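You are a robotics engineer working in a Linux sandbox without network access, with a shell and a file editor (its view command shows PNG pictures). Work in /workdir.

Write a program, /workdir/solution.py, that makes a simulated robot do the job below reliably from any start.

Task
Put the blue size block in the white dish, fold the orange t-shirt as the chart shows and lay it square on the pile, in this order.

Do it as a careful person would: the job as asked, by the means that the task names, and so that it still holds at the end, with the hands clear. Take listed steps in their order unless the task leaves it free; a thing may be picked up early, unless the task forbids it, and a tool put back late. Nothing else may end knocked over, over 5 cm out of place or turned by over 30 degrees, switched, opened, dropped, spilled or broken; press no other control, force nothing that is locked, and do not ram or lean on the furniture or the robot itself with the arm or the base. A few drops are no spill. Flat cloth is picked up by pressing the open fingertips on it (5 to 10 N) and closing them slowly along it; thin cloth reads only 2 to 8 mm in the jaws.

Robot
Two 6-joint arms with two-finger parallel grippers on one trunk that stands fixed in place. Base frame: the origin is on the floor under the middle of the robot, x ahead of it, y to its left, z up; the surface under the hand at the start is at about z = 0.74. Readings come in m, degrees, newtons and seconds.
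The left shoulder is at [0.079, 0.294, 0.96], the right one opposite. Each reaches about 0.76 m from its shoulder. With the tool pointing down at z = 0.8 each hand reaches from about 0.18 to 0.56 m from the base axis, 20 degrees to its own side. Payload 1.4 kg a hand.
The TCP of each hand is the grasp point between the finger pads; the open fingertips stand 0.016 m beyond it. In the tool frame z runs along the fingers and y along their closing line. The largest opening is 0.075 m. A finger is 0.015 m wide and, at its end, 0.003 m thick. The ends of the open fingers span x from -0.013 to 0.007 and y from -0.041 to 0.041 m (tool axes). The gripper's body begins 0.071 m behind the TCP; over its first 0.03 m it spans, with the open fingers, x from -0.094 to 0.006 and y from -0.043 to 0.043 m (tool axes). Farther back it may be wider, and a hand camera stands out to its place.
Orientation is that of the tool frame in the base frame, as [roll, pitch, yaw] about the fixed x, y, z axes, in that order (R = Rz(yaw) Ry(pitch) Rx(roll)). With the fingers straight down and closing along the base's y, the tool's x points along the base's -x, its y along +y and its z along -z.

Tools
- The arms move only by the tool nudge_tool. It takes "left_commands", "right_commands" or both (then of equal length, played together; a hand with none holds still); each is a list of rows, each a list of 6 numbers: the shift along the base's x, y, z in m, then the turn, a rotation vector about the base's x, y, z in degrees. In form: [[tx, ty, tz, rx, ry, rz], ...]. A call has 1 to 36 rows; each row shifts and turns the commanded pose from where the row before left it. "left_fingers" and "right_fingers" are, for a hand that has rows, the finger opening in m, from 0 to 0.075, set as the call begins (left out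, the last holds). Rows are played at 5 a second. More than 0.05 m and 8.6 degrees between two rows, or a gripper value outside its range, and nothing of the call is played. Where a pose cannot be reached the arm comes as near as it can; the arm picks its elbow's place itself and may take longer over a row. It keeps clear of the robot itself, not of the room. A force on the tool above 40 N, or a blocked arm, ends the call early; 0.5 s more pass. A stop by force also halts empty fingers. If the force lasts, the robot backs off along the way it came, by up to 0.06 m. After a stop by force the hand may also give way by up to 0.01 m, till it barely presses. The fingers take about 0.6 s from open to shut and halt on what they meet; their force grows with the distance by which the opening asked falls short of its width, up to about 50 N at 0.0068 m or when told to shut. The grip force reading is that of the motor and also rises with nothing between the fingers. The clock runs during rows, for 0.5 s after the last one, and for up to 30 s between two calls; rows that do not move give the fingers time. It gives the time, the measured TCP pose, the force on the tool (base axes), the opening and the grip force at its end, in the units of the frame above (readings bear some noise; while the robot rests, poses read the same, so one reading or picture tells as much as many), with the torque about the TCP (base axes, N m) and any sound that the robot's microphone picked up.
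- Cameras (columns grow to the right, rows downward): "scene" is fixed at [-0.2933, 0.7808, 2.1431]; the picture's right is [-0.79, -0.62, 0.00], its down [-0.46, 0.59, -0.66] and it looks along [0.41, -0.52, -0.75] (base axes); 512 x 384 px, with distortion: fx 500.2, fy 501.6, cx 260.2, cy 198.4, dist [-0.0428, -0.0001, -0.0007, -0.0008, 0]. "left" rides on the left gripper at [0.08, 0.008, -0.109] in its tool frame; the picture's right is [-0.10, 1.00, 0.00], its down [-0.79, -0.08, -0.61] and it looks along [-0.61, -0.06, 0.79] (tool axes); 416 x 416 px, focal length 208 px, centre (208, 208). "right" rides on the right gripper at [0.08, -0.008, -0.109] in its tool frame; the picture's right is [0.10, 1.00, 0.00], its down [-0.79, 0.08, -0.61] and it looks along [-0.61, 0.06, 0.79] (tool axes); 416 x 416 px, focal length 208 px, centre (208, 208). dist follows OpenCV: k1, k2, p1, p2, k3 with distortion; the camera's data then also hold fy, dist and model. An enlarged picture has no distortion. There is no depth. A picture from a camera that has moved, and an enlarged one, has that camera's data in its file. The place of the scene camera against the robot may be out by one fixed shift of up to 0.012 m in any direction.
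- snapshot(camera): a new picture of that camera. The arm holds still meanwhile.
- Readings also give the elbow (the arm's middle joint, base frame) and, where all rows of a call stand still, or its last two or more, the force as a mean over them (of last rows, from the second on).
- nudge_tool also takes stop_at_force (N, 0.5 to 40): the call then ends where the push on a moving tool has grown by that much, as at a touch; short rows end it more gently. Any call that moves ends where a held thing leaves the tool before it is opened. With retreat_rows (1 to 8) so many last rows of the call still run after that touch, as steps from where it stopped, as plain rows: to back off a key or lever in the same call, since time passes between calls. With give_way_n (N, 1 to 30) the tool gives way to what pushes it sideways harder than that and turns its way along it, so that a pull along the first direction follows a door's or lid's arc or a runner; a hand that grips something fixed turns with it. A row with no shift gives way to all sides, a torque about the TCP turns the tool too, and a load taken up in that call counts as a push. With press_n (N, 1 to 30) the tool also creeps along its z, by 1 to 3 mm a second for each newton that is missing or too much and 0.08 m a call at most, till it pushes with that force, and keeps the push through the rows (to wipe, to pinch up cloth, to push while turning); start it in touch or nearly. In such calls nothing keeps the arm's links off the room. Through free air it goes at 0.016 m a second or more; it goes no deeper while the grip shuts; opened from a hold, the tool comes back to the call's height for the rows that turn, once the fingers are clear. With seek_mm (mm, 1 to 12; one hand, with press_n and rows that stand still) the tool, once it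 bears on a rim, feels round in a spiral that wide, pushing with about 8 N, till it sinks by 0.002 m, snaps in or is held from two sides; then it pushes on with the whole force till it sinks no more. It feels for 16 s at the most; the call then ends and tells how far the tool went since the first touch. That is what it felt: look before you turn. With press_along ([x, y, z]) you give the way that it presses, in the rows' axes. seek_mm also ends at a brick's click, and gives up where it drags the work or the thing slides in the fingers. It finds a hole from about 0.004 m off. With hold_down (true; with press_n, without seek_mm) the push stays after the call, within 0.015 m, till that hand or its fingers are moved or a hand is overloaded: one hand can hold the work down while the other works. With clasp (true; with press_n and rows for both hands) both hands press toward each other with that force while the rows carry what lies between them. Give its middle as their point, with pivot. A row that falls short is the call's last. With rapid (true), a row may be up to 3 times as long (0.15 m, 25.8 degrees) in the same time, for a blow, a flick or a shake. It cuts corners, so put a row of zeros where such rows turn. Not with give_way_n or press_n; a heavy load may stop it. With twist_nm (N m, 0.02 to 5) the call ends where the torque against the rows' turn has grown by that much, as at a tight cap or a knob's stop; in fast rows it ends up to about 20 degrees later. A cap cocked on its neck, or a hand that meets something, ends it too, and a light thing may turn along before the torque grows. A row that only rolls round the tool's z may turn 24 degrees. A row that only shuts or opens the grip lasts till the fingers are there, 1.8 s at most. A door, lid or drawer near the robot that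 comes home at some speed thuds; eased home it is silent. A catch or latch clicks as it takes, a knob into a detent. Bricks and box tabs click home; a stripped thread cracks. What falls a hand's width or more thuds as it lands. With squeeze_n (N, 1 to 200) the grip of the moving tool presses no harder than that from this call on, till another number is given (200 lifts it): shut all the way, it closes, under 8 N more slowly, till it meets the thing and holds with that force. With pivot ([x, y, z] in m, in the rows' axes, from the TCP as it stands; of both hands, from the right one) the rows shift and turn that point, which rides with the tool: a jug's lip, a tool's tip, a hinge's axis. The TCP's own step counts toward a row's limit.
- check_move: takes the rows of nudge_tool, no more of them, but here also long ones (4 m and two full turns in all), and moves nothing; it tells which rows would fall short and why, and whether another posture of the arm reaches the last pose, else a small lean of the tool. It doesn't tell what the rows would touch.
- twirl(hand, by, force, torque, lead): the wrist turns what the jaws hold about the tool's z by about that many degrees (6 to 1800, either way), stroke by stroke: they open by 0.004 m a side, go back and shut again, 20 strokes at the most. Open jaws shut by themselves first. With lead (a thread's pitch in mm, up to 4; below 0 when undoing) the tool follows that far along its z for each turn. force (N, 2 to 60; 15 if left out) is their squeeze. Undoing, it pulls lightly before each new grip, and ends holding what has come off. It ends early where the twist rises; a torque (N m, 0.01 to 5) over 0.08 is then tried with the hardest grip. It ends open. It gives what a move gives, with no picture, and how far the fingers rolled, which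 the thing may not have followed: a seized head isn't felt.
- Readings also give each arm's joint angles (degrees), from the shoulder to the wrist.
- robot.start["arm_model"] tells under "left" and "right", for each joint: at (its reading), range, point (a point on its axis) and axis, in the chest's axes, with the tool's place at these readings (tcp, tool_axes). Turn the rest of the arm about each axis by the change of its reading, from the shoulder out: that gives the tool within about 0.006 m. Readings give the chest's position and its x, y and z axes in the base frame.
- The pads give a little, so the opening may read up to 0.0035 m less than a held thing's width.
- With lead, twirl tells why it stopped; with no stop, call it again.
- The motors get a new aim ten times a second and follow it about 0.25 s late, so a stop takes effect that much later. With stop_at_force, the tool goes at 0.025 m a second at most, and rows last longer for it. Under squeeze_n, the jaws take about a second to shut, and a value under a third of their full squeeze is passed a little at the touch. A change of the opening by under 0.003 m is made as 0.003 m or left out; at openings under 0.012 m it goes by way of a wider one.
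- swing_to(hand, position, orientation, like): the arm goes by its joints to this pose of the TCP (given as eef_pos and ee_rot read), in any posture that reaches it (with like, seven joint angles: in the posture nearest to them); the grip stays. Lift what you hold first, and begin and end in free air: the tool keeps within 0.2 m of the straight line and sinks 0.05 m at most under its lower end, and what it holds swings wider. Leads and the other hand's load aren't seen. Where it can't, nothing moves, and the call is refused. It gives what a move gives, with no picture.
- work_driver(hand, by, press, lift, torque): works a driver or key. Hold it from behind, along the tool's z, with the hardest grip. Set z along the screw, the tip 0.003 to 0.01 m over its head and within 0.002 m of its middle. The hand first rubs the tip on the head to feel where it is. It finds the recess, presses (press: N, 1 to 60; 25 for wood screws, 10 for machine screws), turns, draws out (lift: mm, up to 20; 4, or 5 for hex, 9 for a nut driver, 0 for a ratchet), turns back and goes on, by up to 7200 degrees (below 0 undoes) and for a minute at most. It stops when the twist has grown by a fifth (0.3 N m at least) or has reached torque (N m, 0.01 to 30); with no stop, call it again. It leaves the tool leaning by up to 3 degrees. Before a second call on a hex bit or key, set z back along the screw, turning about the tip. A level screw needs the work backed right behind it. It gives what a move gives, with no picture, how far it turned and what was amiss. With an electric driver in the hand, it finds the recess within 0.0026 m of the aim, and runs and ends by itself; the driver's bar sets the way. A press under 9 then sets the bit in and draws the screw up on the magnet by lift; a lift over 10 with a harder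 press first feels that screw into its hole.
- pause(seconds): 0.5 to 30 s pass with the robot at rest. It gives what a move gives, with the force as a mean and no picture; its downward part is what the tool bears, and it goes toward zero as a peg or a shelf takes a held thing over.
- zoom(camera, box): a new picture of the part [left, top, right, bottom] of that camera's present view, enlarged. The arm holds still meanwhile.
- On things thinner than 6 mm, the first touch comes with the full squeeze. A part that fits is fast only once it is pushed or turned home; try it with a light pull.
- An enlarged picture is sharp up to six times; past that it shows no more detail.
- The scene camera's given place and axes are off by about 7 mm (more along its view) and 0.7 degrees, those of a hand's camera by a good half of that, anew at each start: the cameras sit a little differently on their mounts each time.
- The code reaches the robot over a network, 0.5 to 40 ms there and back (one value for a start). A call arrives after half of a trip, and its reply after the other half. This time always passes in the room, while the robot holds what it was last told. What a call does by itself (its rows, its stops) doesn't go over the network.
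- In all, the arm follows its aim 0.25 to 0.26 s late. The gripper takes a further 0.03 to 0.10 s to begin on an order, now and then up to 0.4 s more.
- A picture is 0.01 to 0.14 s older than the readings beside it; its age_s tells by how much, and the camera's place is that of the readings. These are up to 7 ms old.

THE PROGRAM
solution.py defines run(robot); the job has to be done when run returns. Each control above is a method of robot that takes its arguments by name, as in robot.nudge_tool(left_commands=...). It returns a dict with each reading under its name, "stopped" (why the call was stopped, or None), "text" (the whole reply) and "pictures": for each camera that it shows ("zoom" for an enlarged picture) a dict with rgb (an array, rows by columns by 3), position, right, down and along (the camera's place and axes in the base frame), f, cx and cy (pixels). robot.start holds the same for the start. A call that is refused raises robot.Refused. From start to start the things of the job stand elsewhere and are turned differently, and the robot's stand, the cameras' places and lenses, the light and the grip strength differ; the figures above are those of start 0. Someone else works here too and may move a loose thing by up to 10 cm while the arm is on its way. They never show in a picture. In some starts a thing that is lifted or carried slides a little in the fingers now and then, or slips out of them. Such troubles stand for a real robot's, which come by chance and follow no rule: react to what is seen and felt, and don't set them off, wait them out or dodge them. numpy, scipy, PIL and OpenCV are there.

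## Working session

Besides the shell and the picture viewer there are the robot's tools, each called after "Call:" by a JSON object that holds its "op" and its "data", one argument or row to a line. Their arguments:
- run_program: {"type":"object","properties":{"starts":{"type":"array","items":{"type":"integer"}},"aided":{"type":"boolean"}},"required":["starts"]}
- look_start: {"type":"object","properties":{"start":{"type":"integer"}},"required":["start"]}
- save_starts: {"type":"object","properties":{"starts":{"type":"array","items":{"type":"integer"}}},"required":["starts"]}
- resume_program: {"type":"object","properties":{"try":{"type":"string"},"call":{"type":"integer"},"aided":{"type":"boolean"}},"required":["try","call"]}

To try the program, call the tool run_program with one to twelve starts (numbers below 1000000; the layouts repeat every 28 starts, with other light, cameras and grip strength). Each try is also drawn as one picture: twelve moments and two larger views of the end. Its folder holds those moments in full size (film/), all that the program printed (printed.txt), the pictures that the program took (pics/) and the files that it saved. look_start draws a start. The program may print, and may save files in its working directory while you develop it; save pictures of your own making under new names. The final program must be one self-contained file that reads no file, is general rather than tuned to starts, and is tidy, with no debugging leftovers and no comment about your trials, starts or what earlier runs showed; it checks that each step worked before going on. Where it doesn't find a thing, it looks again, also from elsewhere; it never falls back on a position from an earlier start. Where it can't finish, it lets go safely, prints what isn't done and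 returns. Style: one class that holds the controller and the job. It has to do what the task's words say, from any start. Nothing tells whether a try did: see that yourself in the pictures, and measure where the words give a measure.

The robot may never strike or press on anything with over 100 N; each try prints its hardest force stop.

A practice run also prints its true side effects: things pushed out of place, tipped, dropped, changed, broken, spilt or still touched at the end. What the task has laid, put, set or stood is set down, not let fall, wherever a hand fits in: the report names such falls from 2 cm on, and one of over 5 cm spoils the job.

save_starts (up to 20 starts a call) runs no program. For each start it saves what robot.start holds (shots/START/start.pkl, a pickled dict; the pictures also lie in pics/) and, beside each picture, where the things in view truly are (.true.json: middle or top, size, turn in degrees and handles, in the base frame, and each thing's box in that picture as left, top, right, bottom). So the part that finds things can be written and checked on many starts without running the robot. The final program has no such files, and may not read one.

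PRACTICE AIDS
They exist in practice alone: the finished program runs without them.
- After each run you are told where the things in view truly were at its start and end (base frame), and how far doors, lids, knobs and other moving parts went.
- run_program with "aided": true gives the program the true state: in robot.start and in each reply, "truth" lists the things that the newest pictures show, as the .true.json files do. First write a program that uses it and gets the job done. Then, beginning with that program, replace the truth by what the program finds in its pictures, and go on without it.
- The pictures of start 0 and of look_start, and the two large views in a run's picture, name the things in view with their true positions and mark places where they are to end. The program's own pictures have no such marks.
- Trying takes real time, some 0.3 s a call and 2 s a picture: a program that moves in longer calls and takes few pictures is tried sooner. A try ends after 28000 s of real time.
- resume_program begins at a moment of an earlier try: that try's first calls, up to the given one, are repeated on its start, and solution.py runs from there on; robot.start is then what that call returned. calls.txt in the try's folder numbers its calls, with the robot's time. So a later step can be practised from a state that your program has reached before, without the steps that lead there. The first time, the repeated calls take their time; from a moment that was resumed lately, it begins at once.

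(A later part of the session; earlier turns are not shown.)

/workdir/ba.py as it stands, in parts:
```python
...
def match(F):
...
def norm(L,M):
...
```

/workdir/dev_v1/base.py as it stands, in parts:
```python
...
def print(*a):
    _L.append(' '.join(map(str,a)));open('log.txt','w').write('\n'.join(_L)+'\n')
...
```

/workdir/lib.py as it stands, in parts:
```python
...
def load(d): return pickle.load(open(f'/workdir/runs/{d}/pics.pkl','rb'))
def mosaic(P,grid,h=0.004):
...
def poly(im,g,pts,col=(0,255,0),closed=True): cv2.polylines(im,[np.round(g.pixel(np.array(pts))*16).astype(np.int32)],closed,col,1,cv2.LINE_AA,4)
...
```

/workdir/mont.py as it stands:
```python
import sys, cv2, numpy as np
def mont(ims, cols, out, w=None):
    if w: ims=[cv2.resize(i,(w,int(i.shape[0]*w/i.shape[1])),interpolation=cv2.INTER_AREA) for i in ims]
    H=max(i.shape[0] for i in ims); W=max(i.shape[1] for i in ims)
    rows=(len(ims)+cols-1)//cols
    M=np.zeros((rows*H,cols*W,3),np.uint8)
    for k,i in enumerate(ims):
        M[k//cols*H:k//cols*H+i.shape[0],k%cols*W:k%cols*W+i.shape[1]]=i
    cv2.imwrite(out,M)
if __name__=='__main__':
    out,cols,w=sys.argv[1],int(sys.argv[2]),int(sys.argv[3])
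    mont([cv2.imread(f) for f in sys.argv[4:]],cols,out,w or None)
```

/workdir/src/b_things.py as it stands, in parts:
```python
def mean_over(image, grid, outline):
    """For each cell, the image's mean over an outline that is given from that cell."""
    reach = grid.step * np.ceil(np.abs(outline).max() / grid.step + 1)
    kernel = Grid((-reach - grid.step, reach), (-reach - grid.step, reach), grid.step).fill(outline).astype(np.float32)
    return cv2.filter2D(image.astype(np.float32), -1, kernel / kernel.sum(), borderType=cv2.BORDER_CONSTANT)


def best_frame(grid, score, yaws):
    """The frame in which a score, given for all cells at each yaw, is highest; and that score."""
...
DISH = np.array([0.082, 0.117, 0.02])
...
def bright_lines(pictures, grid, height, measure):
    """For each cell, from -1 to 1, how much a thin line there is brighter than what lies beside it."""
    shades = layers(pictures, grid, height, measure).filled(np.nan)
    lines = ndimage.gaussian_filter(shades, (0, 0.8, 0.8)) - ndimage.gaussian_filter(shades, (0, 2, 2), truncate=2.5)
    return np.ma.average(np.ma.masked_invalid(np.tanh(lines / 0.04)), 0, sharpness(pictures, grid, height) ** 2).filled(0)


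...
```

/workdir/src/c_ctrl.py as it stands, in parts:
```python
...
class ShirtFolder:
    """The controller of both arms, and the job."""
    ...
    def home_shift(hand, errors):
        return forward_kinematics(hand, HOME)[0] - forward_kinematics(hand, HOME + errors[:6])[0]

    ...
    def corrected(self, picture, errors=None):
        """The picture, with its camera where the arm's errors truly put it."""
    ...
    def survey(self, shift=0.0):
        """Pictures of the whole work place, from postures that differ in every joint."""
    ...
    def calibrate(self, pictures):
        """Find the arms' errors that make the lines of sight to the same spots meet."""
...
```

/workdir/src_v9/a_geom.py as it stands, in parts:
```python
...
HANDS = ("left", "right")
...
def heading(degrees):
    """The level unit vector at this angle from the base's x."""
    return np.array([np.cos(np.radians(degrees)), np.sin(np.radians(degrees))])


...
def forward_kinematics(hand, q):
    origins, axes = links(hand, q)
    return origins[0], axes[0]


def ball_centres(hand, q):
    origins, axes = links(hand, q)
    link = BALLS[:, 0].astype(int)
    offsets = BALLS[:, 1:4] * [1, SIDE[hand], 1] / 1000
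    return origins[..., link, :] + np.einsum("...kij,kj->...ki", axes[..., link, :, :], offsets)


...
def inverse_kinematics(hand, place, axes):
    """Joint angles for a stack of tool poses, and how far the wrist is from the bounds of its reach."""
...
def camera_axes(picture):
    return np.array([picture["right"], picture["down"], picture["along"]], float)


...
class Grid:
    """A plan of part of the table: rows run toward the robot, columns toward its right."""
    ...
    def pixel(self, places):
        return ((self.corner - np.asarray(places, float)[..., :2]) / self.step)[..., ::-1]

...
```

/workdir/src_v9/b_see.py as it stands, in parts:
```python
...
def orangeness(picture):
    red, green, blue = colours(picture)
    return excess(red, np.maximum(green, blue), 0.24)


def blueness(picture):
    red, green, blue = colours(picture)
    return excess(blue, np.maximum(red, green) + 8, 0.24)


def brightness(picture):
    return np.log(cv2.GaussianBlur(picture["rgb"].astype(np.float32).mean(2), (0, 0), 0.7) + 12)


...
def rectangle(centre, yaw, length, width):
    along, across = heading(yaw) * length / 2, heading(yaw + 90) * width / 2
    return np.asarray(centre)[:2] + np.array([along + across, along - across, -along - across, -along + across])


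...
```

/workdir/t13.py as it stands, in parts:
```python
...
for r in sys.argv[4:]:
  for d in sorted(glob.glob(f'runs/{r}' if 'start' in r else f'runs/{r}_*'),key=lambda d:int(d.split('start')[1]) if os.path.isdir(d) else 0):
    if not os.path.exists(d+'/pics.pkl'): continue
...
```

```bash
cd /workdir && cat solution.py | sed -n 900,1310p
```

```text
        legs = [({hand: (np.maximum(ends[hand] + rise * UP, [NEAREST, -1, 0]), self.aim[hand][1]) for hand in hands}, speed)
                for rise, speed in ((0, 0.1), (height, 0.25))]
        self.move(*legs, fingers=dict.fromkeys(hands, opening), wait=1)

    @staticmethod
    def lean_for(hand, place):
        """How far a hand leans outward to look at a place."""
        return np.interp(np.linalg.norm(place - shoulder(hand)[:2]), (0.3, 0.6), (5, 35))

    def look_around(self, thing):
        """Two pictures of a thing from the right hand."""
        return [self.look_at("right", at(thing.origin, thing.height + 0.02), outward("right", thing.origin) + aside,
                             self.lean_for("right", thing.origin), 0.27) for aside in (20, -20)]

    def pick_block(self, block, lean):
        """Take the block by its ends. Returns the tool's axes in the block's own frame, or None."""
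        def over(height):
            return {"right": (at(block.origin, block.height + height), pointing(block.yaw, lean))}

        self.move((over(0.09), 0.25), (over(0.04), 0.12), (over(0.007), 0.05), rest=1)
        self.move(fingers={"right": 0.0})
        if abs(self.gap("right") - BLOCK[1]) > 0.008:
            self.lift_off(["right"], WIDE)
            return None
        held = turn(np.radians(-block.yaw) * UP) @ self.true_pose("right")[1]
        self.move((over(0.08), 0.15))
        return held

    def put_block(self, dish, held):
        """Set the held block down in the middle of the dish."""
        def over(height):
            return {"right": (at(dish.origin, height), turn(np.radians(dish.yaw) * UP) @ held)}

        self.move((over(0.1), 0.2), (over(0.045), 0.12), rest=1)
        self.move((over(0.008), 0.03), rest=1)
        self.move((over(0.11), 0.15), fingers={"right": WIDE}, wait=3)

    def block_in(self, pictures):
        return find_block(pictures, self.pile)

    def move_block(self, pictures):
        self.park("left")
        dish, block = self.search("dish", find_dish, pictures), self.search("block", self.block_in, pictures)
        for _ in range(5):
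            block = self.track("block", self.block_in, self.look_around, block)
            there = self.level_tools(right=(at(dish.origin, 0.01), pointing(dish.yaw)))["right"]
            held = self.pick_block(block, min(np.degrees(np.arccos(-there[2, 2])), 35))
            if held is None:
                continue
            dish = self.track("dish", find_dish, self.look_around, dish)
            if self.gap("right") > BLOCK[0] / 2:
                self.put_block(dish, held)
            else:
                self.lift_off(["right"], WIDE, height=0.02)
            pictures = self.look_around(dish)
            dish, block = self.search("dish", find_dish, pictures), self.search("block", self.block_in, pictures)
            if block.height < PILE[2] and (np.abs(dish.uv(block.origin)) < (DISH - BLOCK)[1::-1] / 2).all():
                self.keep_off("dish", dish, DISH)
                return
        raise Trouble("the block is not in the dish")

    # ------------------------------------------------------------ handling cloth

    def press(self, spots, opening, depths):
        """Set the fingertips on the cloth at {hand: (place, axes)}, aimed these depths under where they touch."""
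        tools = self.level_tools(**{hand: (at(xy, 0), axes) for hand, (xy, axes) in spots.items()})

        def over(height):
            return {hand: (at(spots[hand][0], height), tools[hand]) for hand in spots}

        self.move((over(0.07), 0.25), (over(0.022), 0.15), (over(-0.007), 0.03), fingers=dict.fromkeys(spots, opening))
        pressed = {hand: (np.r_[spots[hand][0], self.true_pose(hand)[0][2] - depths[hand]], tools[hand]) for hand in spots}
        if min(depths.values()) < 0.005:
            self.move((over(0.015), 0.1), (pressed, 0.03))
        return pressed

    def pinch(self, spots, opening, depth):
        """Press the open fingertips on the cloth and close them. Returns the tools' axes."""
        pressed = self.press(spots, opening, dict.fromkeys(spots, depth))
        if self.move((pressed, 0.05), fingers=dict.fromkeys(spots, 0.0), rest=2):
            self.move(fingers=dict.fromkeys(spots, 0.0), rest=2)
        return {hand: axes for hand, (_, axes) in pressed.items()}

    def wipe(self, held, *strokes):
        """Stroke the shirt with the right hand between pairs of (u, v), while the left holds it down at another."""
        held = self.shirt.place(held)
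        left = at(held, 0), pointing(outward("left", held))
        anchor = {"left": (held, left[1])}
        for stroke in strokes:
            start, end = np.maximum(self.shirt.place(stroke), [self.edge + 0.02, self.free_y + 0.04])
            axes = self.reaching_axes(left, *np.linspace(start, end, 5))
            place, axes = self.press({**anchor, "right": (start, axes)}, 0.02, {"left": 0.022, "right": 0.003})["right"]
            self.move(({"right": (np.r_[end, place[2]], axes)}, 0.08), ({"right": (at(end, 0.04), axes)}, 0.1))
            anchor = {}
        self.lift_off(HANDS, 0.02)

    def holds(self, *hands):
        return all(self.gap(hand) > 0.0012 for hand in hands)


    def carry(self, *legs, rest=0):
        """A move of hands that hold cloth, and must still hold it afterwards."""
        stopped = self.move(*legs, rest=rest)
        if not self.holds(*[hand for hand in HANDS if self.opening[hand] == 0]):
            raise Trouble("the shirt slipped out of the fingers")
        if stopped:
            raise Trouble(f"a move with the shirt was stopped: {stopped}")

    def take(self, find_spots, opening, depth=0.007, thickness=(0.0012, 0.02)):
        """Pinch the cloth at the spots that a look finds, till each hand holds this much of it. Returns the tools' axes."""
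        for attempt in range(8):
            spots = find_spots()
            tools = self.pinch(spots, opening, depth)
            gaps = [self.gap(hand) for hand in spots]
            least, most = thickness[0] if attempt < 2 else 0.0012, thickness[1] + 0.00007 * attempt
            if least < min(gaps) and max(gaps) < most:
                return tools
            self.lift_off(spots, opening)
            opening += 0.003 if max(gaps) < most else -0.003
        raise Trouble("the shirt could not be pinched")

    # ------------------------------------------------------------ spreading

    def cuff_in(self, pictures):
        return find_cuff(find_cloth(pictures, self.pile))

    def sleeve_spot(self):
        def look(cuff):
            return [self.look_at("left", at((max(cuff.origin[0], 0.2), cuff.origin[1]), 0), cuff.yaw, -10, 0.3)]

        self.cuff = self.track("sleeve", self.cuff_in, look, self.cuff)
        return {"left": (self.cuff.place([-0.026, 0.03]), pointing(self.cuff.yaw))}

    def draw_out(self, first):
        """Hang the shirt from the left hand, which rises by way of a first point, and draw it out on the table."""
        def left(dy, height):
            return {"left": (at((max(0.38, self.edge + 0.14), self.hem_y + dy), height), pointing(0))}, 0.25

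        self.carry(({"left": (first, pointing(0)), "right": PARKED["right"]}, 0.15))
        self.carry(left(0, 0.535), left(-0.1, 0.595), rest=5)
        self.carry(left(-0.03, 0.535), left(0.09, 0.5), left(0.2, 0.45), left(0.34, 0.35), left(0.56, 0.185))

    def hem_spot(self):
        """The corner that trails farthest from the left hand; where it lies tucked in, the shirt is drawn out anew."""
        sleeve = self.aim["left"][0]
        for least in (0.45, 0.445, 0.435, 0.3):
            cloth = find_cloth(self.look_around(Frame(sleeve[:2] + [-0.05, -0.45], 0)), self.pile)
            tip = find_tip(cloth, -92) if cloth.any() else sleeve[:2]
            way = sleeve[:2] - tip
            if np.linalg.norm(way) > least:
                return {"right": (tip + 0.009 * unit(way), pointing(bearing(way)))}
            self.draw_out(sleeve + [0, -0.24, 0.28])
        raise Trouble("the shirt's hem was not found")

    def shake_out(self):
        """Take the shirt by a sleeve, draw it out, and take the hem corner that trails."""
        self.park("right")
        self.take(self.sleeve_spot, 0.035)
        self.draw_out(at(self.aim["left"][0], 0.135))
        self.take(self.hem_spot, 0.048, thickness=(0.0022, 0.02))

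    def lay_out(self):
        """Hang the shirt between the sleeve and the hem corner, and lay it down doubled along that diagonal."""
        def both(place, yaw, span, height):
            return {"right": (at(place, height), pointing(50)),
                    "left": (at(place + span * heading(yaw), height), pointing(yaw - 70))}

        end = np.array([np.interp(self.edge, (0.17, 0.27), (0.34, 0.395)),
                        self.hem_y + np.interp(self.hem_y, (0.07, 0.13), (0.055, 0.015))])
        start = np.array([max(end[0] - 0.14, 0.2), end[1] + 0.15])
        self.carry((both(np.array([0.33, end[1] + 0.02]), 88, 0.42, 0.265), 0.25),
                   (both(np.array([0.28, end[1] + 0.04]), 88, 0.545, 0.4), 0.2))
        span = np.linalg.norm(self.true_pose("left")[0] - self.true_pose("right")[0]) - 0.005
        self.carry((both(start, 88, span, 0.4), 0.2), (both(start, 88, span, 0.335), 0.15), rest=1)
        self.carry(*[(both(start + share * (end - start), 88 - 40 * share, span, height), 0.25)
                     for share, height in ((0.2, 0.285), (0.5, 0.205), (0.8, 0.095), (1, 0.02))])
        self.lift_off(["left"], WIDE, height=0.12)

    def flap_spot(self):
        guess = Frame(self.aim["right"][0][:2] + [-0.013, 0.315], 0)
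        corner = find_flap_corner(self.look(left=(at(guess.origin + [0.01, 0], 0.13), pointing(0))), guess)
        return {"left": (corner.place([0.016, 0.019]), pointing(-42))}

    def open_flap(self):
        """Take the hem corner that lies folded over the diagonal, turn it over, and draw the shirt flat by both corners."""
        near, near_tool = self.aim["right"]
        tools = dict(self.take(self.flap_spot, 0.026, depth=0.003, thickness=(0.0012, 0.00315)), right=near_tool)
        x = min(0.49, self.edge + 0.29)
        self.shirt = Frame((x, self.hem_y - 0.015), bearing([near[0] + 0.14 - x, 0.4]))
        corners = {"left": self.shirt.place([0.132, 0.043]), "right": self.shirt.place([-0.148, 0.022])}
        starts = {hand: self.aim[hand][0][:2] for hand in HANDS}

        def both(share, height, drawn):
            goals = {"left": corners["left"] + [0, 0.05 * (1 - drawn)], "right": corners["right"]}
            shares, heights = {"left": share, "right": drawn}, {"left": height, "right": 0.015}
            return {hand: (at(starts[hand] + shares[hand] * (goals[hand] - starts[hand]), heights[hand]), tools[hand])
                    for hand in HANDS}, 0.15

        self.carry(both(0.08, 0.06, 0), both(0.45, 0.11, 0), both(0.8, 0.07, 0), both(1, 0.03, 0.2), both(1, 0.014, 1))
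        self.lift_off(HANDS, 0.04, dict.fromkeys(HANDS, -0.03 * self.shirt.axes[1]), height=0.12)

    def look_at_shirt(self, middle):
        """The cells that the shirt covers; its middle is expected at this (u, v)."""
        for shift in (0.0, 0.08):
            cloth = self.overview(*self.shirt.place(middle) + shift)
            if area(cloth) > 0.03:
                return cloth
        raise Trouble("the shirt was not seen where it was laid")

    def smooth(self):
        """Stroke the pleats out toward the hem, till the shirt covers as much as its pattern."""
        for strokes in range(3):
            cloth = self.look_at_shirt([0, 0.24])
            if area(cloth) < 0.1:
                raise Trouble("the shirt does not lie spread")
            self.shirt = fit_pattern(WORK_PLACE.outline(cloth)[::2], self.shirt)
            if strokes and area(cloth) > 0.155:
                return
            self.wipe((-0.03, 0.27), [(0.0, 0.09), (0.05, -0.03)], [(-0.09, 0.08), (-0.19, -0.03)])

    def spread(self):
        """Spread the shirt face down, with its hem toward the pile."""
        self.shake_out()
        self.lay_out()
        self.open_flap()
        self.smooth()

    # ------------------------------------------------------------ folding

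    def take_side(self, side):
        """Pinch hem corner and sleeve tip on the near (-1) or far (1) side. Returns their (u, v) and the tools' axes."""
        tips = {}

        def find_spots():
            cloth = self.look_at_shirt([0.01 + 0.02 * side, 0.24])
            outline = WORK_PLACE.outline(cloth)[::2]
            self.shirt = fit_pattern(outline[self.shirt.uv(outline)[:, 0] > (-0.06 if side > 0 else -1)], self.shirt)
            uv = self.shirt.uv(WORK_PLACE.places[cloth])
            hem, sleeve = uv[uv[:, 1] < 0.1], uv[uv[:, 1] > 0.2]
            if min(len(hem), len(sleeve)) == 0 or side > 0 and uv[:, 0].min() < -0.18:
                raise Trouble("the shirt does not lie ready for folding its side in")
            tips.update(right=hem[(hem @ [side, -0.7]).argmax()], left=sleeve[(sleeve @ [side, 0.2]).argmax()])
            if side > 0:
                right, left = self.shirt.place([tips["right"] + [-0.011, 0.012], tips["left"] + [-0.011, -0.007]])
                axes = pointing(outward("left", left), 25)
                return {"left": (left, axes), "right": (right, self.reaching_axes((at(left, 0), axes), right))}
            tips["left"][0] += max(max(self.edge + 0.016, NEAREST - 0.015) - self.shirt.place(tips["left"])[0], 0)
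            spots = {"right": tips["right"] + [0.013, 0.014], "left": tips["left"] + [0.015, 0]}
            return {hand: (self.shirt.place(spots[hand]), pointing(self.shirt.yaw - 90 - 90 * SIDE[hand])) for hand in HANDS}

        return tips, self.take(find_spots, 0.054 if side > 0 else 0.044)

    def turn_side_over(self, side, lands, tools):
        """Swing the held side over, to these (u, v), and let go."""
        starts = {hand: self.shirt.uv(self.aim[hand][0]) for hand in HANDS}

        def swung(hand, share):
            way = lands[hand] - starts[hand]
            height = 0.002 + 0.012 * share + 0.35 * abs(way[0]) * np.sin(np.pi * share)
            lean = 35 * share if hand == "left" and side < 0 else 0
            return (at(self.shirt.place(starts[hand] + way * (1 - np.cos(np.pi * share)) / 2), height),
                    leaning(self.shirt.yaw + 90, lean) @ tools[hand])

        self.carry(*[({hand: swung(hand, share) for hand in HANDS}, 0.2) for share in np.arange(1, 7) / 6])
        self.lift_off(HANDS, 0.03, {"right": -side * 0.025 * self.shirt.axes[0]})

    def fold_near_side(self):
        """Draw the shirt within reach of both hands by its near side, and fold that in."""
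        tips, tools = self.take_side(-1)
        hem_u, hem_v = np.clip(tips["right"], (-0.175, -0.01), (-0.14, 0.05)) + [0.028, 0.014]
        sleeve_u, sleeve_v = np.clip(tips["left"], (-0.26, 0.33), (-0.19, 0.38)) + [0.016, 0]
        self.shirt = Frame((0.42 - 0.32 * self.hem_y, self.hem_y + 0.003), 87 - 38 * self.hem_y)
        grips = {"right": (hem_u, hem_v), "left": (sleeve_u, sleeve_v)}
        self.carry(({hand: (at(self.aim[hand][0], 0.014), tools[hand]) for hand in HANDS}, 0.1),
                   ({hand: (at(self.shirt.place(grips[hand]), 0.014), tools[hand]) for hand in HANDS}, 0.15))
        self.turn_side_over(-1, {"right": (-0.176 - hem_u, hem_v), "left": (-0.227 - sleeve_u, sleeve_v - 0.008)}, tools)

    def fold_far_side(self):
        """Fold the far side in, so far that the shirt gets as wide as the pile, and a little narrower at the hem."""
        self.wipe((0.01, 0.24), [(0.085, 0.075), (0.19, -0.03)])
        tips, tools = self.take_side(1)
        (hem_u, hem_v), (sleeve_u, sleeve_v) = tips["right"], tips["left"]
        # The more cloth the fingers have gathered, the less far it has to go.
        hem_way = np.interp(self.gap("right"), (0.0018, 0.0024, 0.0034, 0.0045), (0.182, 0.208, 0.214, 0.24))
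        sleeve_way = np.interp(self.gap("left"), (0.0022, 0.0057), (0.294, 0.316))
        self.turn_side_over(1, {"right": (min(hem_way - hem_u, hem_u - 0.08), hem_v + 0.025),
                                "left": (sleeve_way - sleeve_u, sleeve_v - 0.007)}, tools)

    def corner_spot(self, hand, axes, height, inset):
        """Where a hand pinches its corner of the folded shirt's lower end."""
        side = SIDE[hand]
        place = self.shirt.place([0.055 * side, 0.035])
        picture = self.look_at(hand, at(place, 0), -20 if hand == "left" else 40, self.lean_for(hand, place) - 8, 0.28)
        u, v = self.shirt.uv(WORK_PLACE.places[orange_cells([picture], self.pile, height)]).T
        across = 0.055
        for _ in range(2):
            end = np.clip(np.median(extent(v, side * u, across + np.array([-0.006, 0, 0.006]))[0]), -0.07, 0.03)
            across = np.clip(np.median(extent(side * u, v, end + np.array([0.03, 0.04, 0.05]))[1]) - 0.022, 0.04, 0.09)
        return {hand: (self.shirt.place([side * across, end + inset]), axes)}

    def take_end(self, expected, left_yaw, tilt, opening, height, thickness):
        """Take the folded shirt by the corners of its lower end. Returns its length, the hands' (u, v) and axes."""
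        cloth = self.look_at_shirt([0.01, 0.08 + expected / 3])
        self.shirt, width, length = fit_band(WORK_PLACE.places[cloth], self.shirt.yaw)
        if abs(length - expected) > 0.06 or abs(width - PILE[1]) > 0.06:
            raise Trouble(f"the shirt measures {width:.2f} by {length:.2f} m after folding")
        yaw = self.shirt.yaw

        def take_corner(hand, axes):
            return self.take(lambda: self.corner_spot(hand, leaning(yaw, tilt) @ axes, height, 0.039 - opening / 2),
                             opening, 0.009, (thickness, 0.02))

        tools = take_corner("left", pointing(yaw - 90 + left_yaw))
        self.carry(({"left": (at(self.aim["left"][0], 0.016), leaning(yaw, -50) @ tools["left"])}, 0.1))
        tools.update(take_corner("right", pointing(yaw - 88, 15)))
        tools = {"left": leaning(yaw, -33) @ tools["left"], "right": leaning(yaw, 15) @ tools["right"]}
        return length, {hand: self.shirt.uv(self.aim[hand][0])[0] + 0.002 * SIDE[hand] for hand in HANDS}, tools

    def fold_in_half(self):
        """Lift the hem, draw the shirt toward the pile by it, and lay it up to the collar."""
        length, across, tools = self.take_end(LENGTH, -5, 4, 0.048, 0.008, 0.00265)
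        strip = self.shirt

        def both(v, height):
            return {hand: (at(strip.place([across[hand], v]), height), tools[hand]) for hand in HANDS}, 0.15

        crease = self.hem_y - 0.025 - strip.origin[1]
        self.carry(both(0.01, 0.08), both(0.02, 0.18), both(crease - 0.085, 0.225), rest=1)
        nearer = crease + 0.244 - self.collar_of(strip, crease + 0.244)
        crease, way = crease - nearer, length - 0.282 - nearer
        self.carry(both(crease - 0.01, 0.19), both(crease + 0.45 * way, 0.145), both(crease + 0.8 * way, 0.075),
                   both(crease + way, 0.028))
        self.lift_off(HANDS, 0.02, dict.fromkeys(HANDS, 0.05 * strip.axes[1]))
        self.shirt = Frame(strip.place([0, crease]), strip.yaw)

    def collar_of(self, strip, expected):
        """How far along the strip its collar ends: as the right hand sees it, unless the hanging part hides it."""
        u, v = strip.uv(WORK_PLACE.places[find_cloth([self.snap("right")], self.pile, 0.008)]).T
        seen = v[np.abs(u) < 0.08].max(initial=-1)
        return seen if -0.045 < seen - expected < 0.025 else expected

    def look_at_pile(self):
        self.park("left")
        return [self.look(right=(at(self.pile.origin + shift, 0.29), pointing(yaw)))[0]
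                for shift, yaw in (((0.0, 0.0), 0), ((-0.1, 0.08), 0), ((-0.06, -0.08), 15))]

    def stack(self):
        """Lift the folded shirt by its crease, turn it, and lay it face up on the pile, collar first."""
        self.find_pile_in(self.look_at_pile())
        length, across, tools = self.take_end(LENGTH / 2, -15, 9, 0.056, 0.012, 0.0038)
        packet, goal = self.shirt, Frame(self.pile.place([-0.001, 0.011 - length / 2]), self.pile.yaw)
        last = {"left": pointing(goal.yaw + 50), "right": pointing(goal.yaw + 80, 25)}

        def both(v, height):
            return {hand: (at(packet.place([across[hand], v]), height), tools[hand]) for hand in HANDS}, 0.15

        def turned(share):
            middle = packet.origin * (1 - share) + goal.place([0, 0.29]) * share
            line = heading((packet.yaw - 90) * (1 - share) + (goal.yaw + 90) * share)
            axes = {hand: self.between((middle, tools[hand]), (middle, last[hand]), share)[1] for hand in HANDS}
            return {hand: (at(middle + across[hand] * line, 0.29), axes[hand]) for hand in HANDS}, 0.15

        def over_pile(v, height):
            return {hand: (at(goal.place([-across[hand], v]), height), last[hand]) for hand in HANDS}, 0.1

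        self.carry(both(0.02, 0.085), both(0.025, 0.185), both(0.0, 0.29))
        self.carry(*[turned(share) for share in (0.25, 0.5, 0.75, 1)], rest=3)
        self.carry(over_pile(0.275, 0.24), over_pile(0.21, 0.2), over_pile(0.155, 0.155), over_pile(0.1, 0.1),
                   over_pile(0.053, 0.066), over_pile(0.035, 0.062), rest=1)
        # The crease stands up between the fingers: they brush it over, too high to drag the rest along.
        self.move(over_pile(0.032, 0.075), fingers=dict.fromkeys(HANDS, 0.03), wait=1)
        self.lift_off(HANDS, 0.03, dict.fromkeys(HANDS, -0.04 * goal.axes[1]))

    def check_pile(self):
        """The shirt must show its print on top of the pile, and not hang over."""
        grid = around(self.pile.origin, 0.2)
        orange = largest_patch(layers(self.look_at_pile(), grid, 0.05, orangeness).min(0).filled(0) > 0.5)
        beyond = (np.abs(self.pile.uv(grid.places)) - PILE[1::-1] / 2).max(-1)
        if beyond[orange].max(initial=0) > 0.025 or not 0.5 < orange[beyond < -0.03].mean() < 0.97:
            raise Trouble("the shirt does not lie square and face up on the pile")

    # ------------------------------------------------------------ the whole job

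    def let_go(self):
        """Set what is held down where it was taken, and take the hands away."""
        self.take_up_readings()
        held = {hand: self.taken[hand] for hand in HANDS if self.opening[hand] == 0}
        for rise, speed in ((0.07, 0.2), (0.008, 0.06)):
            self.move(({hand: (place + rise * UP, axes) for hand, (place, axes) in held.items()}, speed))
        self.lift_off(HANDS, WIDE)
        self.park(*HANDS)

    def work(self):
        undone = ["put the block in the dish", "fold the shirt", "lay it on the pile"]
        try:
            pictures = self.take_stock()
            self.move_block(pictures)
            undone.pop(0)
            self.cuff = self.search("sleeve", self.cuff_in, pictures)
            for step in (self.spread, self.fold_near_side, self.fold_far_side, self.fold_in_half):
                step()
            undone.pop(0)
            self.stack()
            self.check_pile()
        except (Trouble, self.robot.Refused) as trouble:
            print(f"Not done: {', '.join(undone)} ({trouble}).")
            self.let_go()


def run(robot):
    ShirtFolder(robot).work()
```

```bash
cd /workdir && cat lib.py && ls runs/048_start170 runs/048_start170/pics | head -30 && cat runs/048_start170/pics/002_*.json && head -20 runs/048_start170/calls.txt | cut -c1-300; ls shots/170; cat mk.sh
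```

```text
"""offline helpers: load survey pictures with calibrated poses"""
import sys,pickle,glob,numpy as np,cv2,json,os
for f in sorted(glob.glob('/workdir/src/[a-c]*.py')): exec(open(f).read())
from mont import mont
np.set_printoptions(precision=3,suppress=True,linewidth=200)
def load(d): return pickle.load(open(f'/workdir/runs/{d}/pics.pkl','rb'))
def mosaic(P,grid,h=0.004):
    acc=np.zeros(grid.shape+(3,));best=np.zeros(grid.shape)
    for p in P:
        if p['hand'] in('scene','zoom'): continue
        free=grid.warp(p,cv2.erode(free_view(p),np.ones((5,5),np.uint8),borderValue=0)*255,h)>250
        d=np.linalg.norm(np.concatenate([grid.places,np.full(grid.shape+(1,),TABLE)],-1)-p['position'],axis=-1)
        w=free*(p['position'][2]-TABLE)/d**3
        im=grid.warp(p,p['rgb'],h);m=w>best;acc[m]=im[m];best[m]=w[m]
    return np.ascontiguousarray(acc.astype(np.uint8)[...,::-1])
def survey(d):
    A=load(d);P=[p for p in A if p['tag']=='survey' and p['hand'] in HANDS]
    later=[p for p in A if p['tag']!='survey'];E=later[0]['errors']
    c=ShirtFolder.__new__(ShirtFolder);c.errors=E
    return [c.corrected(p) for p in P],P[-1]['truth']
def poly(im,g,pts,col=(0,255,0),closed=True): cv2.polylines(im,[np.round(g.pixel(np.array(pts))*16).astype(np.int32)],closed,col,1,cv2.LINE_AA,4)
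def dot(im,g,p,col=(255,0,0),name=''):
    u=tuple(g.pixel(np.array(p)).round().astype(int).tolist());cv2.circle(im,u,2,col,-1)
    if name: cv2.putText(im,name,u,0,0.35,col,1)
def label(im,t): cv2.putText(im,t,(3,13),0,0.45,(0,200,0),1)
SURVEYS=sorted(os.path.basename(d) for d in glob.glob('/workdir/runs/024_*')+glob.glob('/workdir/runs/008_*')+glob.glob('/workdir/runs/006_*') if os.path.isdir(d))
runs/048_start170:
calls.txt
film
film.png
pics
printed.txt
solution.py

runs/048_start170/pics:
000_left.json
000_left.png
000_right.json
000_right.png
000_scene.json
000_scene.png
002_left.json
002_left.png
003_right.json
003_right.png
005_left.json
005_left.png
006_right.json
006_right.png
008_left.json
008_left.png
009_right.json
009_right.png
012_left.json
012_left.png
013_right.json
{"position": [0.1705, 0.209, 1.1255], "right": [0.098, 0.9952, -0.0048], "down": [0.7785, -0.0737, 0.6234], "along": [0.62, -0.0648, -0.7819], "f": 207.7, "cx": 208.0, "cy": 208.0, "age_s": 0.03}1 1.4 s nudge_tool
2 1.4 s snapshot
3 1.4 s snapshot
4 3.0 s nudge_tool
5 3.0 s snapshot
6 3.1 s snapshot
7 4.9 s nudge_tool
8 4.9 s snapshot
9 5.0 s snapshot
10 7.2 s nudge_tool
11 7.2 s snapshot
12 7.2 s snapshot
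13 10.2 s nudge_tool
14 10.2 s snapshot
15 10.3 s snapshot
16 12.9 s nudge_tool
17 13.0 s snapshot
18 13.0 s snapshot
19 15.2 s nudge_tool
20 15.2 s snapshot
pics
start.pkl
#!/bin/sh
# mk.sh [experiment]
cd /workdir
if [ -n "$1" ]; then cat src/[a-y]*.py dev/dev.py dev/common.py dev/$1.py > solution.py; else cat src/*.py > solution.py; fi
python3 -m py_compile solution.py
```

```bash
cd /workdir && cat > fin.py <<'EOF'
"""offline loader for runs of the final build (pics/*.png+json, shots/N/start.pkl)"""
from lib import *
import re
def fload(d):
    n=int(d.split('start')[1]);S=pickle.load(open(f'/workdir/shots/{n}/start.pkl','rb'))
    mount={}
    for h in HANDS:
        q=np.radians(S[h+'_joint angles'])[[0,1,3,4,5,6]];p,R=forward_kinematics(h,q);g=S['pictures'][h]
        mount[h]=(R.T@(np.array(g['position'])-p),camera_axes(g)@R)
    P=[]
    for f in sorted(glob.glob(f'/workdir/runs/{d}/pics/*.json')):
        m=re.match(r'(\d+)_(left|right)\.json',os.path.basename(f))
        if not m or int(m[1])==0: continue
        g=json.load(open(f));h=m[2];g['rgb']=cv2.imread(f[:-4]+'png')[...,::-1].copy()
        R=np.linalg.inv(camera_axes(g))@mount[h][1];u,_,vt=np.linalg.svd(R);R=u@vt
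        p=np.array(g['position'])-R@mount[h][0]
        q=inverse_kinematics(h,p,R)[0]
        P.append(dict(g,hand=h,joints=q,given=g,call=int(m[1])))
    return P
def fcal(d):
    f=f'/workdir/runs/{d}/cal.pkl';P=fload(d)
    c=ShirtFolder.__new__(ShirtFolder);c.errors={h:np.zeros(12) for h in HANDS};c.shifts={h:np.zeros(3) for h in HANDS}
    def others(P):
        for i,p in enumerate(P[:48]):
            j=i^1
            if j<len(P) and P[j]['hand']!=p['hand'] and abs(P[j]['call']-p['call'])<=2:
                o=P[j];p['other_arm']=ball_centres(o['hand'],o['joints']+c.errors[o['hand']][:6])+c.shifts[o['hand']]
    if os.path.exists(f): c.errors=pickle.load(open(f,'rb'))
    else:
        c.true_pose=lambda h:None;others(P)
        ok=c.calibrate([c.corrected(p) for p in P[:16]]);assert ok
        pickle.dump(c.errors,open(f,'wb'))
    c.shifts={h:c.home_shift(h,c.errors[h]) for h in HANDS};others(P)
    return [c.corrected(p) for p in P],c
def ftruth(n):
    T={}
    for f in glob.glob(f'/workdir/shots/{n}/pics/*.true.json'):
        J=json.load(open(f))
        for t in (J if isinstance(J,list) else J.get('things',J)): T[t['name']]=t
    return T
EOF
cat shots/170/pics/000_scene.true.json | head -c 2500; echo; python3 - <<'EOF'
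from fin import *
P,c=fcal('048_start170')
print(len(P));print({h:np.degrees(e[:6]) for h,e in c.errors.items()})
EOF
```

```text
{"time_s": 0.0, "things": [{"name": "blue size block", "centre": [0.42, -0.168, 0.791], "size": [0.06, 0.034, 0.02], "yaw": -93.0, "tilt": 0, "foot_top_z": [0.781, 0.801], "box": [322, 206, 342, 227]}, {"name": "white dish", "top": [0.694, -0.183, 0.744], "size": [0.11, 0.076], "yaw": -83.0}, {"name": "orange t-shirt", "centre": [0.589, 0.2, 0.762], "corners": [[0.471, 0.175, 0.755], [0.586, 0.087, 0.747], [0.724, 0.195, 0.742], [0.543, 0.348, 0.744]], "top_z": 0.807, "own_corners": [[0.545, 0.216, 0.746], [0.565, 0.216, 0.741], [0.603, 0.121, 0.741], [0.555, 0.345, 0.743]], "lies_open": 0.21, "neck": [0.678, 0.215, 0.742], "box": [159, 257, 254, 351]}, {"name": "folded orange t-shirt", "centre": [0.454, -0.176, 0.771], "size": [0.215, 0.244, 0.021], "yaw": -97.0, "tilt": 0, "foot_top_z": [0.761, 0.781], "box": [302, 187, 371, 252]}, {"name": "folded orange t-shirt", "centre": [0.463, -0.18, 0.75], "size": [0.215, 0.244, 0.021], "yaw": -100.0, "tilt": 0, "foot_top_z": [0.738, 0.762], "box": [317, 222, 368, 258]}]}
48
{'left': array([-0.386,  0.504, -0.066, -0.328, -1.948,  1.673]), 'right': array([ 0.54 ,  0.457, -0.424, -0.416,  2.252,  2.091])}
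```

```bash
cd /workdir && cat > fd.py <<'EOF'
from fin import *
def dish_parts(pictures):
    def uncoloured(picture):
        coloured = ndimage.binary_dilation(blueness(picture) + orangeness(picture) > 0.6, iterations=3)
        return np.where(coloured, np.nan, brightness(picture))
    grid = Grid((0.32, 0.85), (-0.5, 0.25), 0.002)
    rim, foot = (bright_lines(pictures, grid, height, uncoloured) for height in (DISH[2], 0))
    def parts(yaw):
        def side(k, beyond=0.0):
            facing = yaw + 90 * k
            return rectangle(heading(facing) * (DISH[k % 2] / 2 + beyond), facing, 0.002, DISH[1 - k % 2] - 0.008)
        sides = [mean_over(rim, grid, side(k)) for k in range(4)]
        floor = mean_over(np.abs(rim), grid, rectangle((0, 0), yaw, *DISH[:2] - 0.03))
        return sides,mean_over(foot, grid, side(2, 0.002)),floor
    def score(yaw):
        sides,ft,floor=parts(yaw)
        return np.min(sides, 0) + np.mean(sides, 0) * (1 - 1.5 * ft) - floor
    dish, s = best_frame(grid, score, np.arange(-90, 90, 6))
    i=tuple(np.round(grid.pixel(dish.origin))[::-1].astype(int));sd,ft,fl=parts(dish.yaw)
    return dish,s,[x[i] for x in sd],ft[i],fl[i],rim,foot,grid
if __name__=='__main__':
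    P,c=fcal('048_start170');ims=[]
    for k in range(3):
        d,s,sd,ft,fl,rim,foot,g=dish_parts(P[16*k:16*k+16]);print(d.origin,d.yaw,s,np.array(sd),ft,fl)
    d,s,sd,ft,fl,rim,foot,g=dish_parts(P[:16])
    m=mosaic(P[:16],g,0.02);poly(m,g,rectangle((.694,-.183),7,*DISH[:2]+.02))
    r=cv2.cvtColor(((rim+1)*127).astype(np.uint8),cv2.COLOR_GRAY2BGR);f=cv2.cvtColor(((foot+1)*127).astype(np.uint8),cv2.COLOR_GRAY2BGR)
    cv2.imwrite('v/a.png',cv2.resize(np.hstack([m,r,f]),None,fx=1.5,fy=1.5,interpolation=cv2.INTER_CUBIC))
EOF
python3 fd.py
```

```text
[ 0.684 -0.184] 3.0 0.33190095 [0.119 0.432 0.458 0.163] -0.16261609 0.15061553
[ 0.682 -0.182] 4.0 0.37041637 [0.23  0.49  0.448 0.241] 0.11497009 0.15059617
[ 0.682 -0.18 ] 5.0 0.43464345 [0.335 0.372 0.358 0.353] 0.21492276 0.14091547
```

View /workdir/v/a.png

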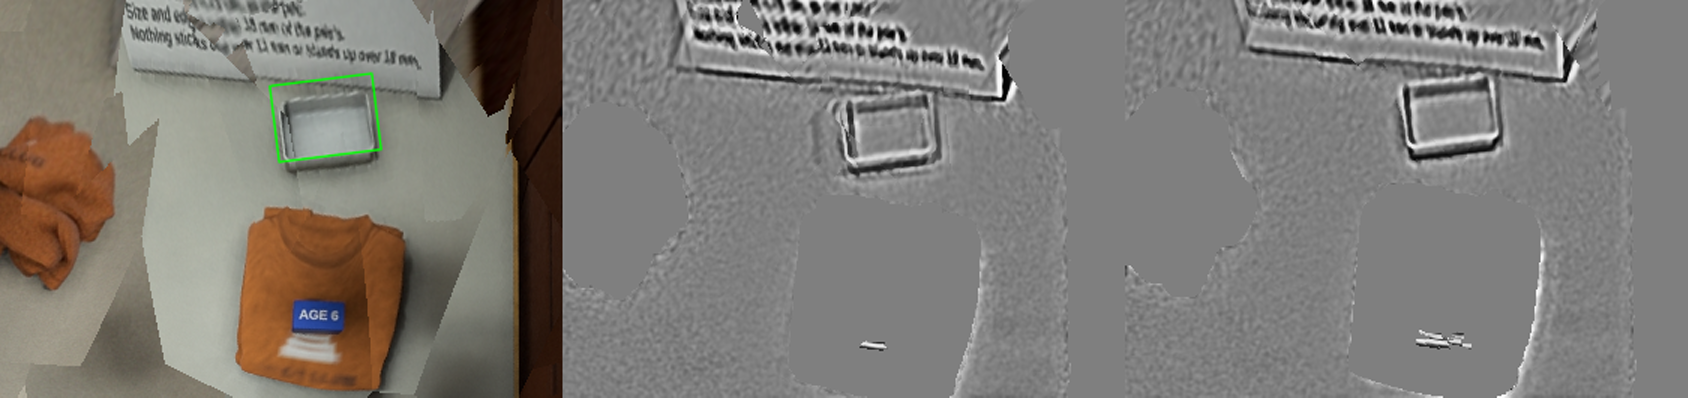

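```bash
cd /workdir && cat dev/dev.py | head -70; cat dev/e22.py; python3 - <<'EOF'
from lib import *
A=load('044_start140')
print([(p['tag'],p['hand'][0]) for p in A][:30]);print(A[20].keys())
EOF
```

```text
# ======================================================== development only
import pickle, time, base64
STATES=b''
np.set_printoptions(precision=3,suppress=True,linewidth=220)
class Spy:
    def __init__(s,robot): s.r=robot; s.start=robot.start; s.Refused=robot.Refused; s.n=0; s.truth={}; s.take(robot.start)
    def take(s,r):
        for t in r.get('truth') or []:
            if t['name']=='folded orange t-shirt':
                s.truth['pile' if t['centre'][2]>0.76 else 'pile0']=t
            else: s.truth[t['name']+('_top' if 'top' in t else '')]=t
    def __getattr__(s,k):
        f=getattr(s.r,k)
        def g(**kw):
            s.n+=1; r=f(**kw); s.take(r); return r
        return g
class Dev(ShirtFolder):
    def __init__(s,robot):
        s.lines=[]; s.pics=[]; s.t0=time.time(); s.tag=''
        s.states={}
        super().__init__(Spy(robot))
        s.resumed=False
        for st in (pickle.loads(base64.b64decode(STATES)) if STATES else []):
            if robot.start['time']>0 and np.linalg.norm(st['pos']-np.r_[robot.start['left_eef_pos'],robot.start['right_eef_pos']])<0.006 and abs(st['time']-robot.start['time'])<3:
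                s.__dict__.update({k:Frame(*v[1:]) if isinstance(v,tuple) and isinstance(v[0],str) else v for k,v in st['state'].items()});s.robot.truth={**st['truth'],**s.robot.truth};s.robot.n=st['n'];s.resumed=True
                if 'give' not in st['state']: s.shifts={h:s.home_shift(h,s.errors[h]) for h in HANDS};s.aim={h:s.true_pose(h) for h in HANDS}
        assert s.resumed or robot.start['time']==0
    def mark(s):
        s.states[s.robot.n]=pickle.loads(pickle.dumps(dict(state=s.state(),truth=s.robot.truth,n=s.robot.n,time=s.reading['time'],pos=np.r_[s.reading['left_eef_pos'],s.reading['right_eef_pos']])))
    def say(s,*a):
        s.lines.append(' '.join(map(str,a))); open('log.txt','w').write('\n'.join(s.lines)+'\n')
    def move(s,*legs,**kw):
        r=super().move(*legs,**kw)
        s.say(f"#{s.robot.n} t{s.reading['time']:.1f} rt{time.time()-s.t0:.0f} {s.tag}",*[f"| {h[0]} {s.true_pose(h)[0]} e{((s.read_pose(h)[0]-s.commanded[h][0])*1000).round().astype(int)} gap{s.gap(h)*1000:.1f} {s.angles(h)}" for h in HANDS],r or '',*[l for l in s.reading['text'].split('\n') if not any(k in l for k in ('mean force','_eef','_ee_','_wrist','_finger_','_grip_','_joint','_elbow','chest','time:','joints allow','stops so','truth'))][:3])
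        s.mark()
        return r
    def angles(s,h):
        R=s.true_pose(h)[1];y=R[:,1];yaw=bearing(y)-90
        return f" y{wrap(yaw):.0f} l{np.degrees(np.arctan2(R[:2,2]@heading(yaw),-R[2,2])):.0f} t{np.degrees(np.arcsin(y[2])):.0f}"+(f" OFF{off*1000:.0f}" if (off:=np.linalg.norm(s.commanded[h][0]+TIP*s.commanded[h][1][:,2]-forward_kinematics(h,inverse_kinematics(h,s.aim[h][0]-TIP*R[:,2]-s.shifts[h],R)[0]-s.errors[h][:6])[0]-TIP*s.commanded[h][1][:,2]))>0.004 else '')
    def snap(s,hand):
        p=super().snap(hand); s.keep(p); return p
    def keep(s,p):
        q={k:v for k,v in p.items() if k!='given'}
        if 'given' in p: q['given']={k:v for k,v in p['given'].items() if k!='rgb'}
        q.update(tag=s.tag,call=s.robot.n,truth=dict(s.robot.truth),errors=dict(s.errors)); s.pics.append(q); s.mark()
    def scene(s):
        s.keep(dict(s.robot.snapshot(camera='scene')['pictures']['scene'],hand='scene'))
        if 'orange t-shirt' in s.robot.truth: s.say('   ',s.tag,'truth',s.corners().round(3).tolist(),s.robot.truth['orange t-shirt'].get('lies_open'))
    def corners(s):
        t=s.robot.truth['orange t-shirt']; return np.array(t['own_corners']+[t['neck']])
    def save(s): pickle.dump(s.pics,open('pics.pkl','wb')); pickle.dump(s.states,open('states.pkl','wb'))
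    def state(s): return {k:(('Frame',v.origin,v.yaw,v.height) if isinstance(v,Frame) else v) for k,v in s.__dict__.items() if k not in("robot","reading","lines","pics","t0","states","resumed","pictures","cloth")}
def run(robot):
    d=Exp(robot)
    try: d.go()
    except Exception:
        import traceback; d.say(traceback.format_exc()); print(traceback.format_exc().strip().split('\n')[-1][:150])
    finally: d.save()

class Exp(Com):
    def open_flap(s):
        s.tag='laid';s.look(left=(at(s.aim['right'][0][:2]+[0.05,0.33],0.29),pointing(0)))
        s.tell();s.tag='spread';super().open_flap()
    def wipe(s,*a):
        old=s.tag;s.tag='wipe';super().wipe(*a);s.tag=old
    def let_go(s):
        import traceback;s.say('TROUBLE',traceback.format_exc().strip().split('\n')[-1]);s.tag='letgo';super().let_go()
    def go(s):
        s.work();s.tag='end';s.zoom(at(s.pile.origin,0.05),0.15);s.tell()
    def draw_out(s,f): s.say('DRAW');super().draw_out(f)
[('survey', 'l'), ('survey', 'r'), ('survey', 'l'), ('survey', 'r'), ('survey', 'l'), ('survey', 'r'), ('survey', 'l'), ('survey', 'r'), ('survey', 'l'), ('survey', 'r'), ('survey', 'l'), ('survey', 'r'), ('survey', 'l'), ('survey', 'r'), ('survey', 'l'), ('survey', 'r'), ('block', 'r'), ('block', 'r'), ('block', 'r'), ('block', 'r'), ('block', 'r'), ('block', 'r'), ('S1', 'l'), ('tip', 'r'), ('tip', 'r'), ('laid', 'l'), ('H1', 'l'), ('smooth', 'l'), ('smooth', 'l'), ('smooth', 'l')]
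dict_keys(['position', 'right', 'down', 'along', 'f', 'cx', 'cy', 'age_s', 'rgb', 'hand', 'joints', 'other_arm', 'given', 'tag', 'call', 'truth', 'errors'])
```

```bash
cd /workdir && cat > fd2.py <<'EOF'
from fin import *
def smap(pictures):
    def uncoloured(picture):
        coloured = ndimage.binary_dilation(blueness(picture) + orangeness(picture) > 0.6, iterations=3)
        return np.where(coloured, np.nan, brightness(picture))
    grid = Grid((0.32, 0.85), (-0.5, 0.25), 0.002)
    rim, foot = (bright_lines(pictures, grid, height, uncoloured) for height in (DISH[2], 0))
    def score(yaw):
        def side(k, beyond=0.0):
            facing = yaw + 90 * k
            return rectangle(heading(facing) * (DISH[k % 2] / 2 + beyond), facing, 0.002, DISH[1 - k % 2] - 0.008)
        sides = [mean_over(rim, grid, side(k)) for k in range(4)]
        floor = mean_over(np.abs(rim), grid, rectangle((0, 0), yaw, *DISH[:2] - 0.03))
        return np.min(sides, 0) + np.mean(sides, 0) * (1 - 1.5 * mean_over(foot, grid, side(2, 0.002))) - floor
    return grid,np.max([score(y) for y in np.arange(-90,90,3)],0)
def rep(P,t):
    g,S=smap(P);d=np.linalg.norm(g.places-t[:2],axis=-1)
    a=np.where(d<0.022,S,-9);b=np.where(d>0.022,S,-9);pa=g.places.reshape(-1,2)[a.argmax()];pb=g.places.reshape(-1,2)[b.argmax()]
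    return f"{a.max():.2f} e{((pa-t[:2])*1000).round().astype(int)} / {b.max():.2f} d{np.linalg.norm(pb-t[:2])*1000:.0f}"
if __name__=='__main__':
  for d in sorted(os.path.basename(x) for r in sys.argv[1:] for x in glob.glob(f'runs/{r}_*')):
    if d.startswith('048'):
        P,c=fcal(d);t=np.array(ftruth(int(d.split('start')[1]))['white dish']['top']);B=P[16:22] if len(P)>48 else []
        Sv=P[:16];t2=t
    else:
        Sv,T=survey(d);t=np.array(T['white dish_top']['top']);B=[p for p in load(d) if p['tag']=='block'];t2=np.array(B[-1]['truth']['white dish_top']['top'])
    print(d[:3],d[9:],t[:2],'survey',rep(Sv,t),'| held',rep(B[-4:-2],t2) if B else '','| after',rep(B[-2:],t2) if B else '',flush=True)
EOF
(python3 fd2.py 048 039 > v/fd_a.txt 2>&1 &) ; python3 fd2.py 044 034 > v/fd_b.txt 2>&1; sleep 60; cat v/fd_a.txt v/fd_b.txt
```

```text
039 102 [ 0.7   -0.203] survey 0.57 e[-2  7] / 0.23 d26 | held 1.75 e[3 7] / 0.37 d23 | after 1.52 e[5 5] / 0.39 d24
039 112 [ 0.57  -0.211] survey 1.54 e[-4  5] / 0.35 d107 | held 2.40 e[-2  5] / 0.52 d23 | after 2.26 e[-2  5] / 0.58 d23
039 118 [ 0.623 -0.213] survey 1.55 e[-1  5] / 0.44 d22 | held 1.86 e[3 5] / 0.47 d30 | after 2.28 e[3 5] / 0.80 d29
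039 119 [ 0.622 -0.335] survey 1.29 e[ 0 -3] / 0.75 d22 | held 1.56 e[0 1] / 0.51 d22 | after 1.02 e[0 1] / 0.41 d103
039 121 [ 0.626 -0.211] survey 1.33 e[2 5] / 0.39 d28 | held 1.86 e[2 3] / 0.45 d23 | after 1.75 e[2 3] / 0.40 d29
039 122 [ 0.598 -0.186] survey 1.10 e[-4 -2] / 0.66 d22 | held 2.04 e[0 0] / 0.71 d22 | after 1.67 e[0 2] / 0.40 d102
034 101 [ 0.594 -0.245] survey 1.45 e[ 0 -1] / 0.42 d23 | held 2.27 e[ 0 -1] / 0.56 d23 | after 2.39 e[ 0 -1] / 0.50 d23
Traceback (most recent call last):
  File "/workdir/fd2.py", line 26, in <module>
    Sv,T=survey(d);t=np.array(T['white dish_top']['top']);B=[p for p in load(d) if p['tag']=='block'];t2=np.array(B[-1]['truth']['white dish_top']['top'])
         ~~~~~~^^^
  File "/workdir/lib.py", line 18, in survey
    later=[p for p in A if p['tag']!='survey'];E=later[0]['errors']
                                                 ~~~~~^^^
IndexError: list index out of range
```

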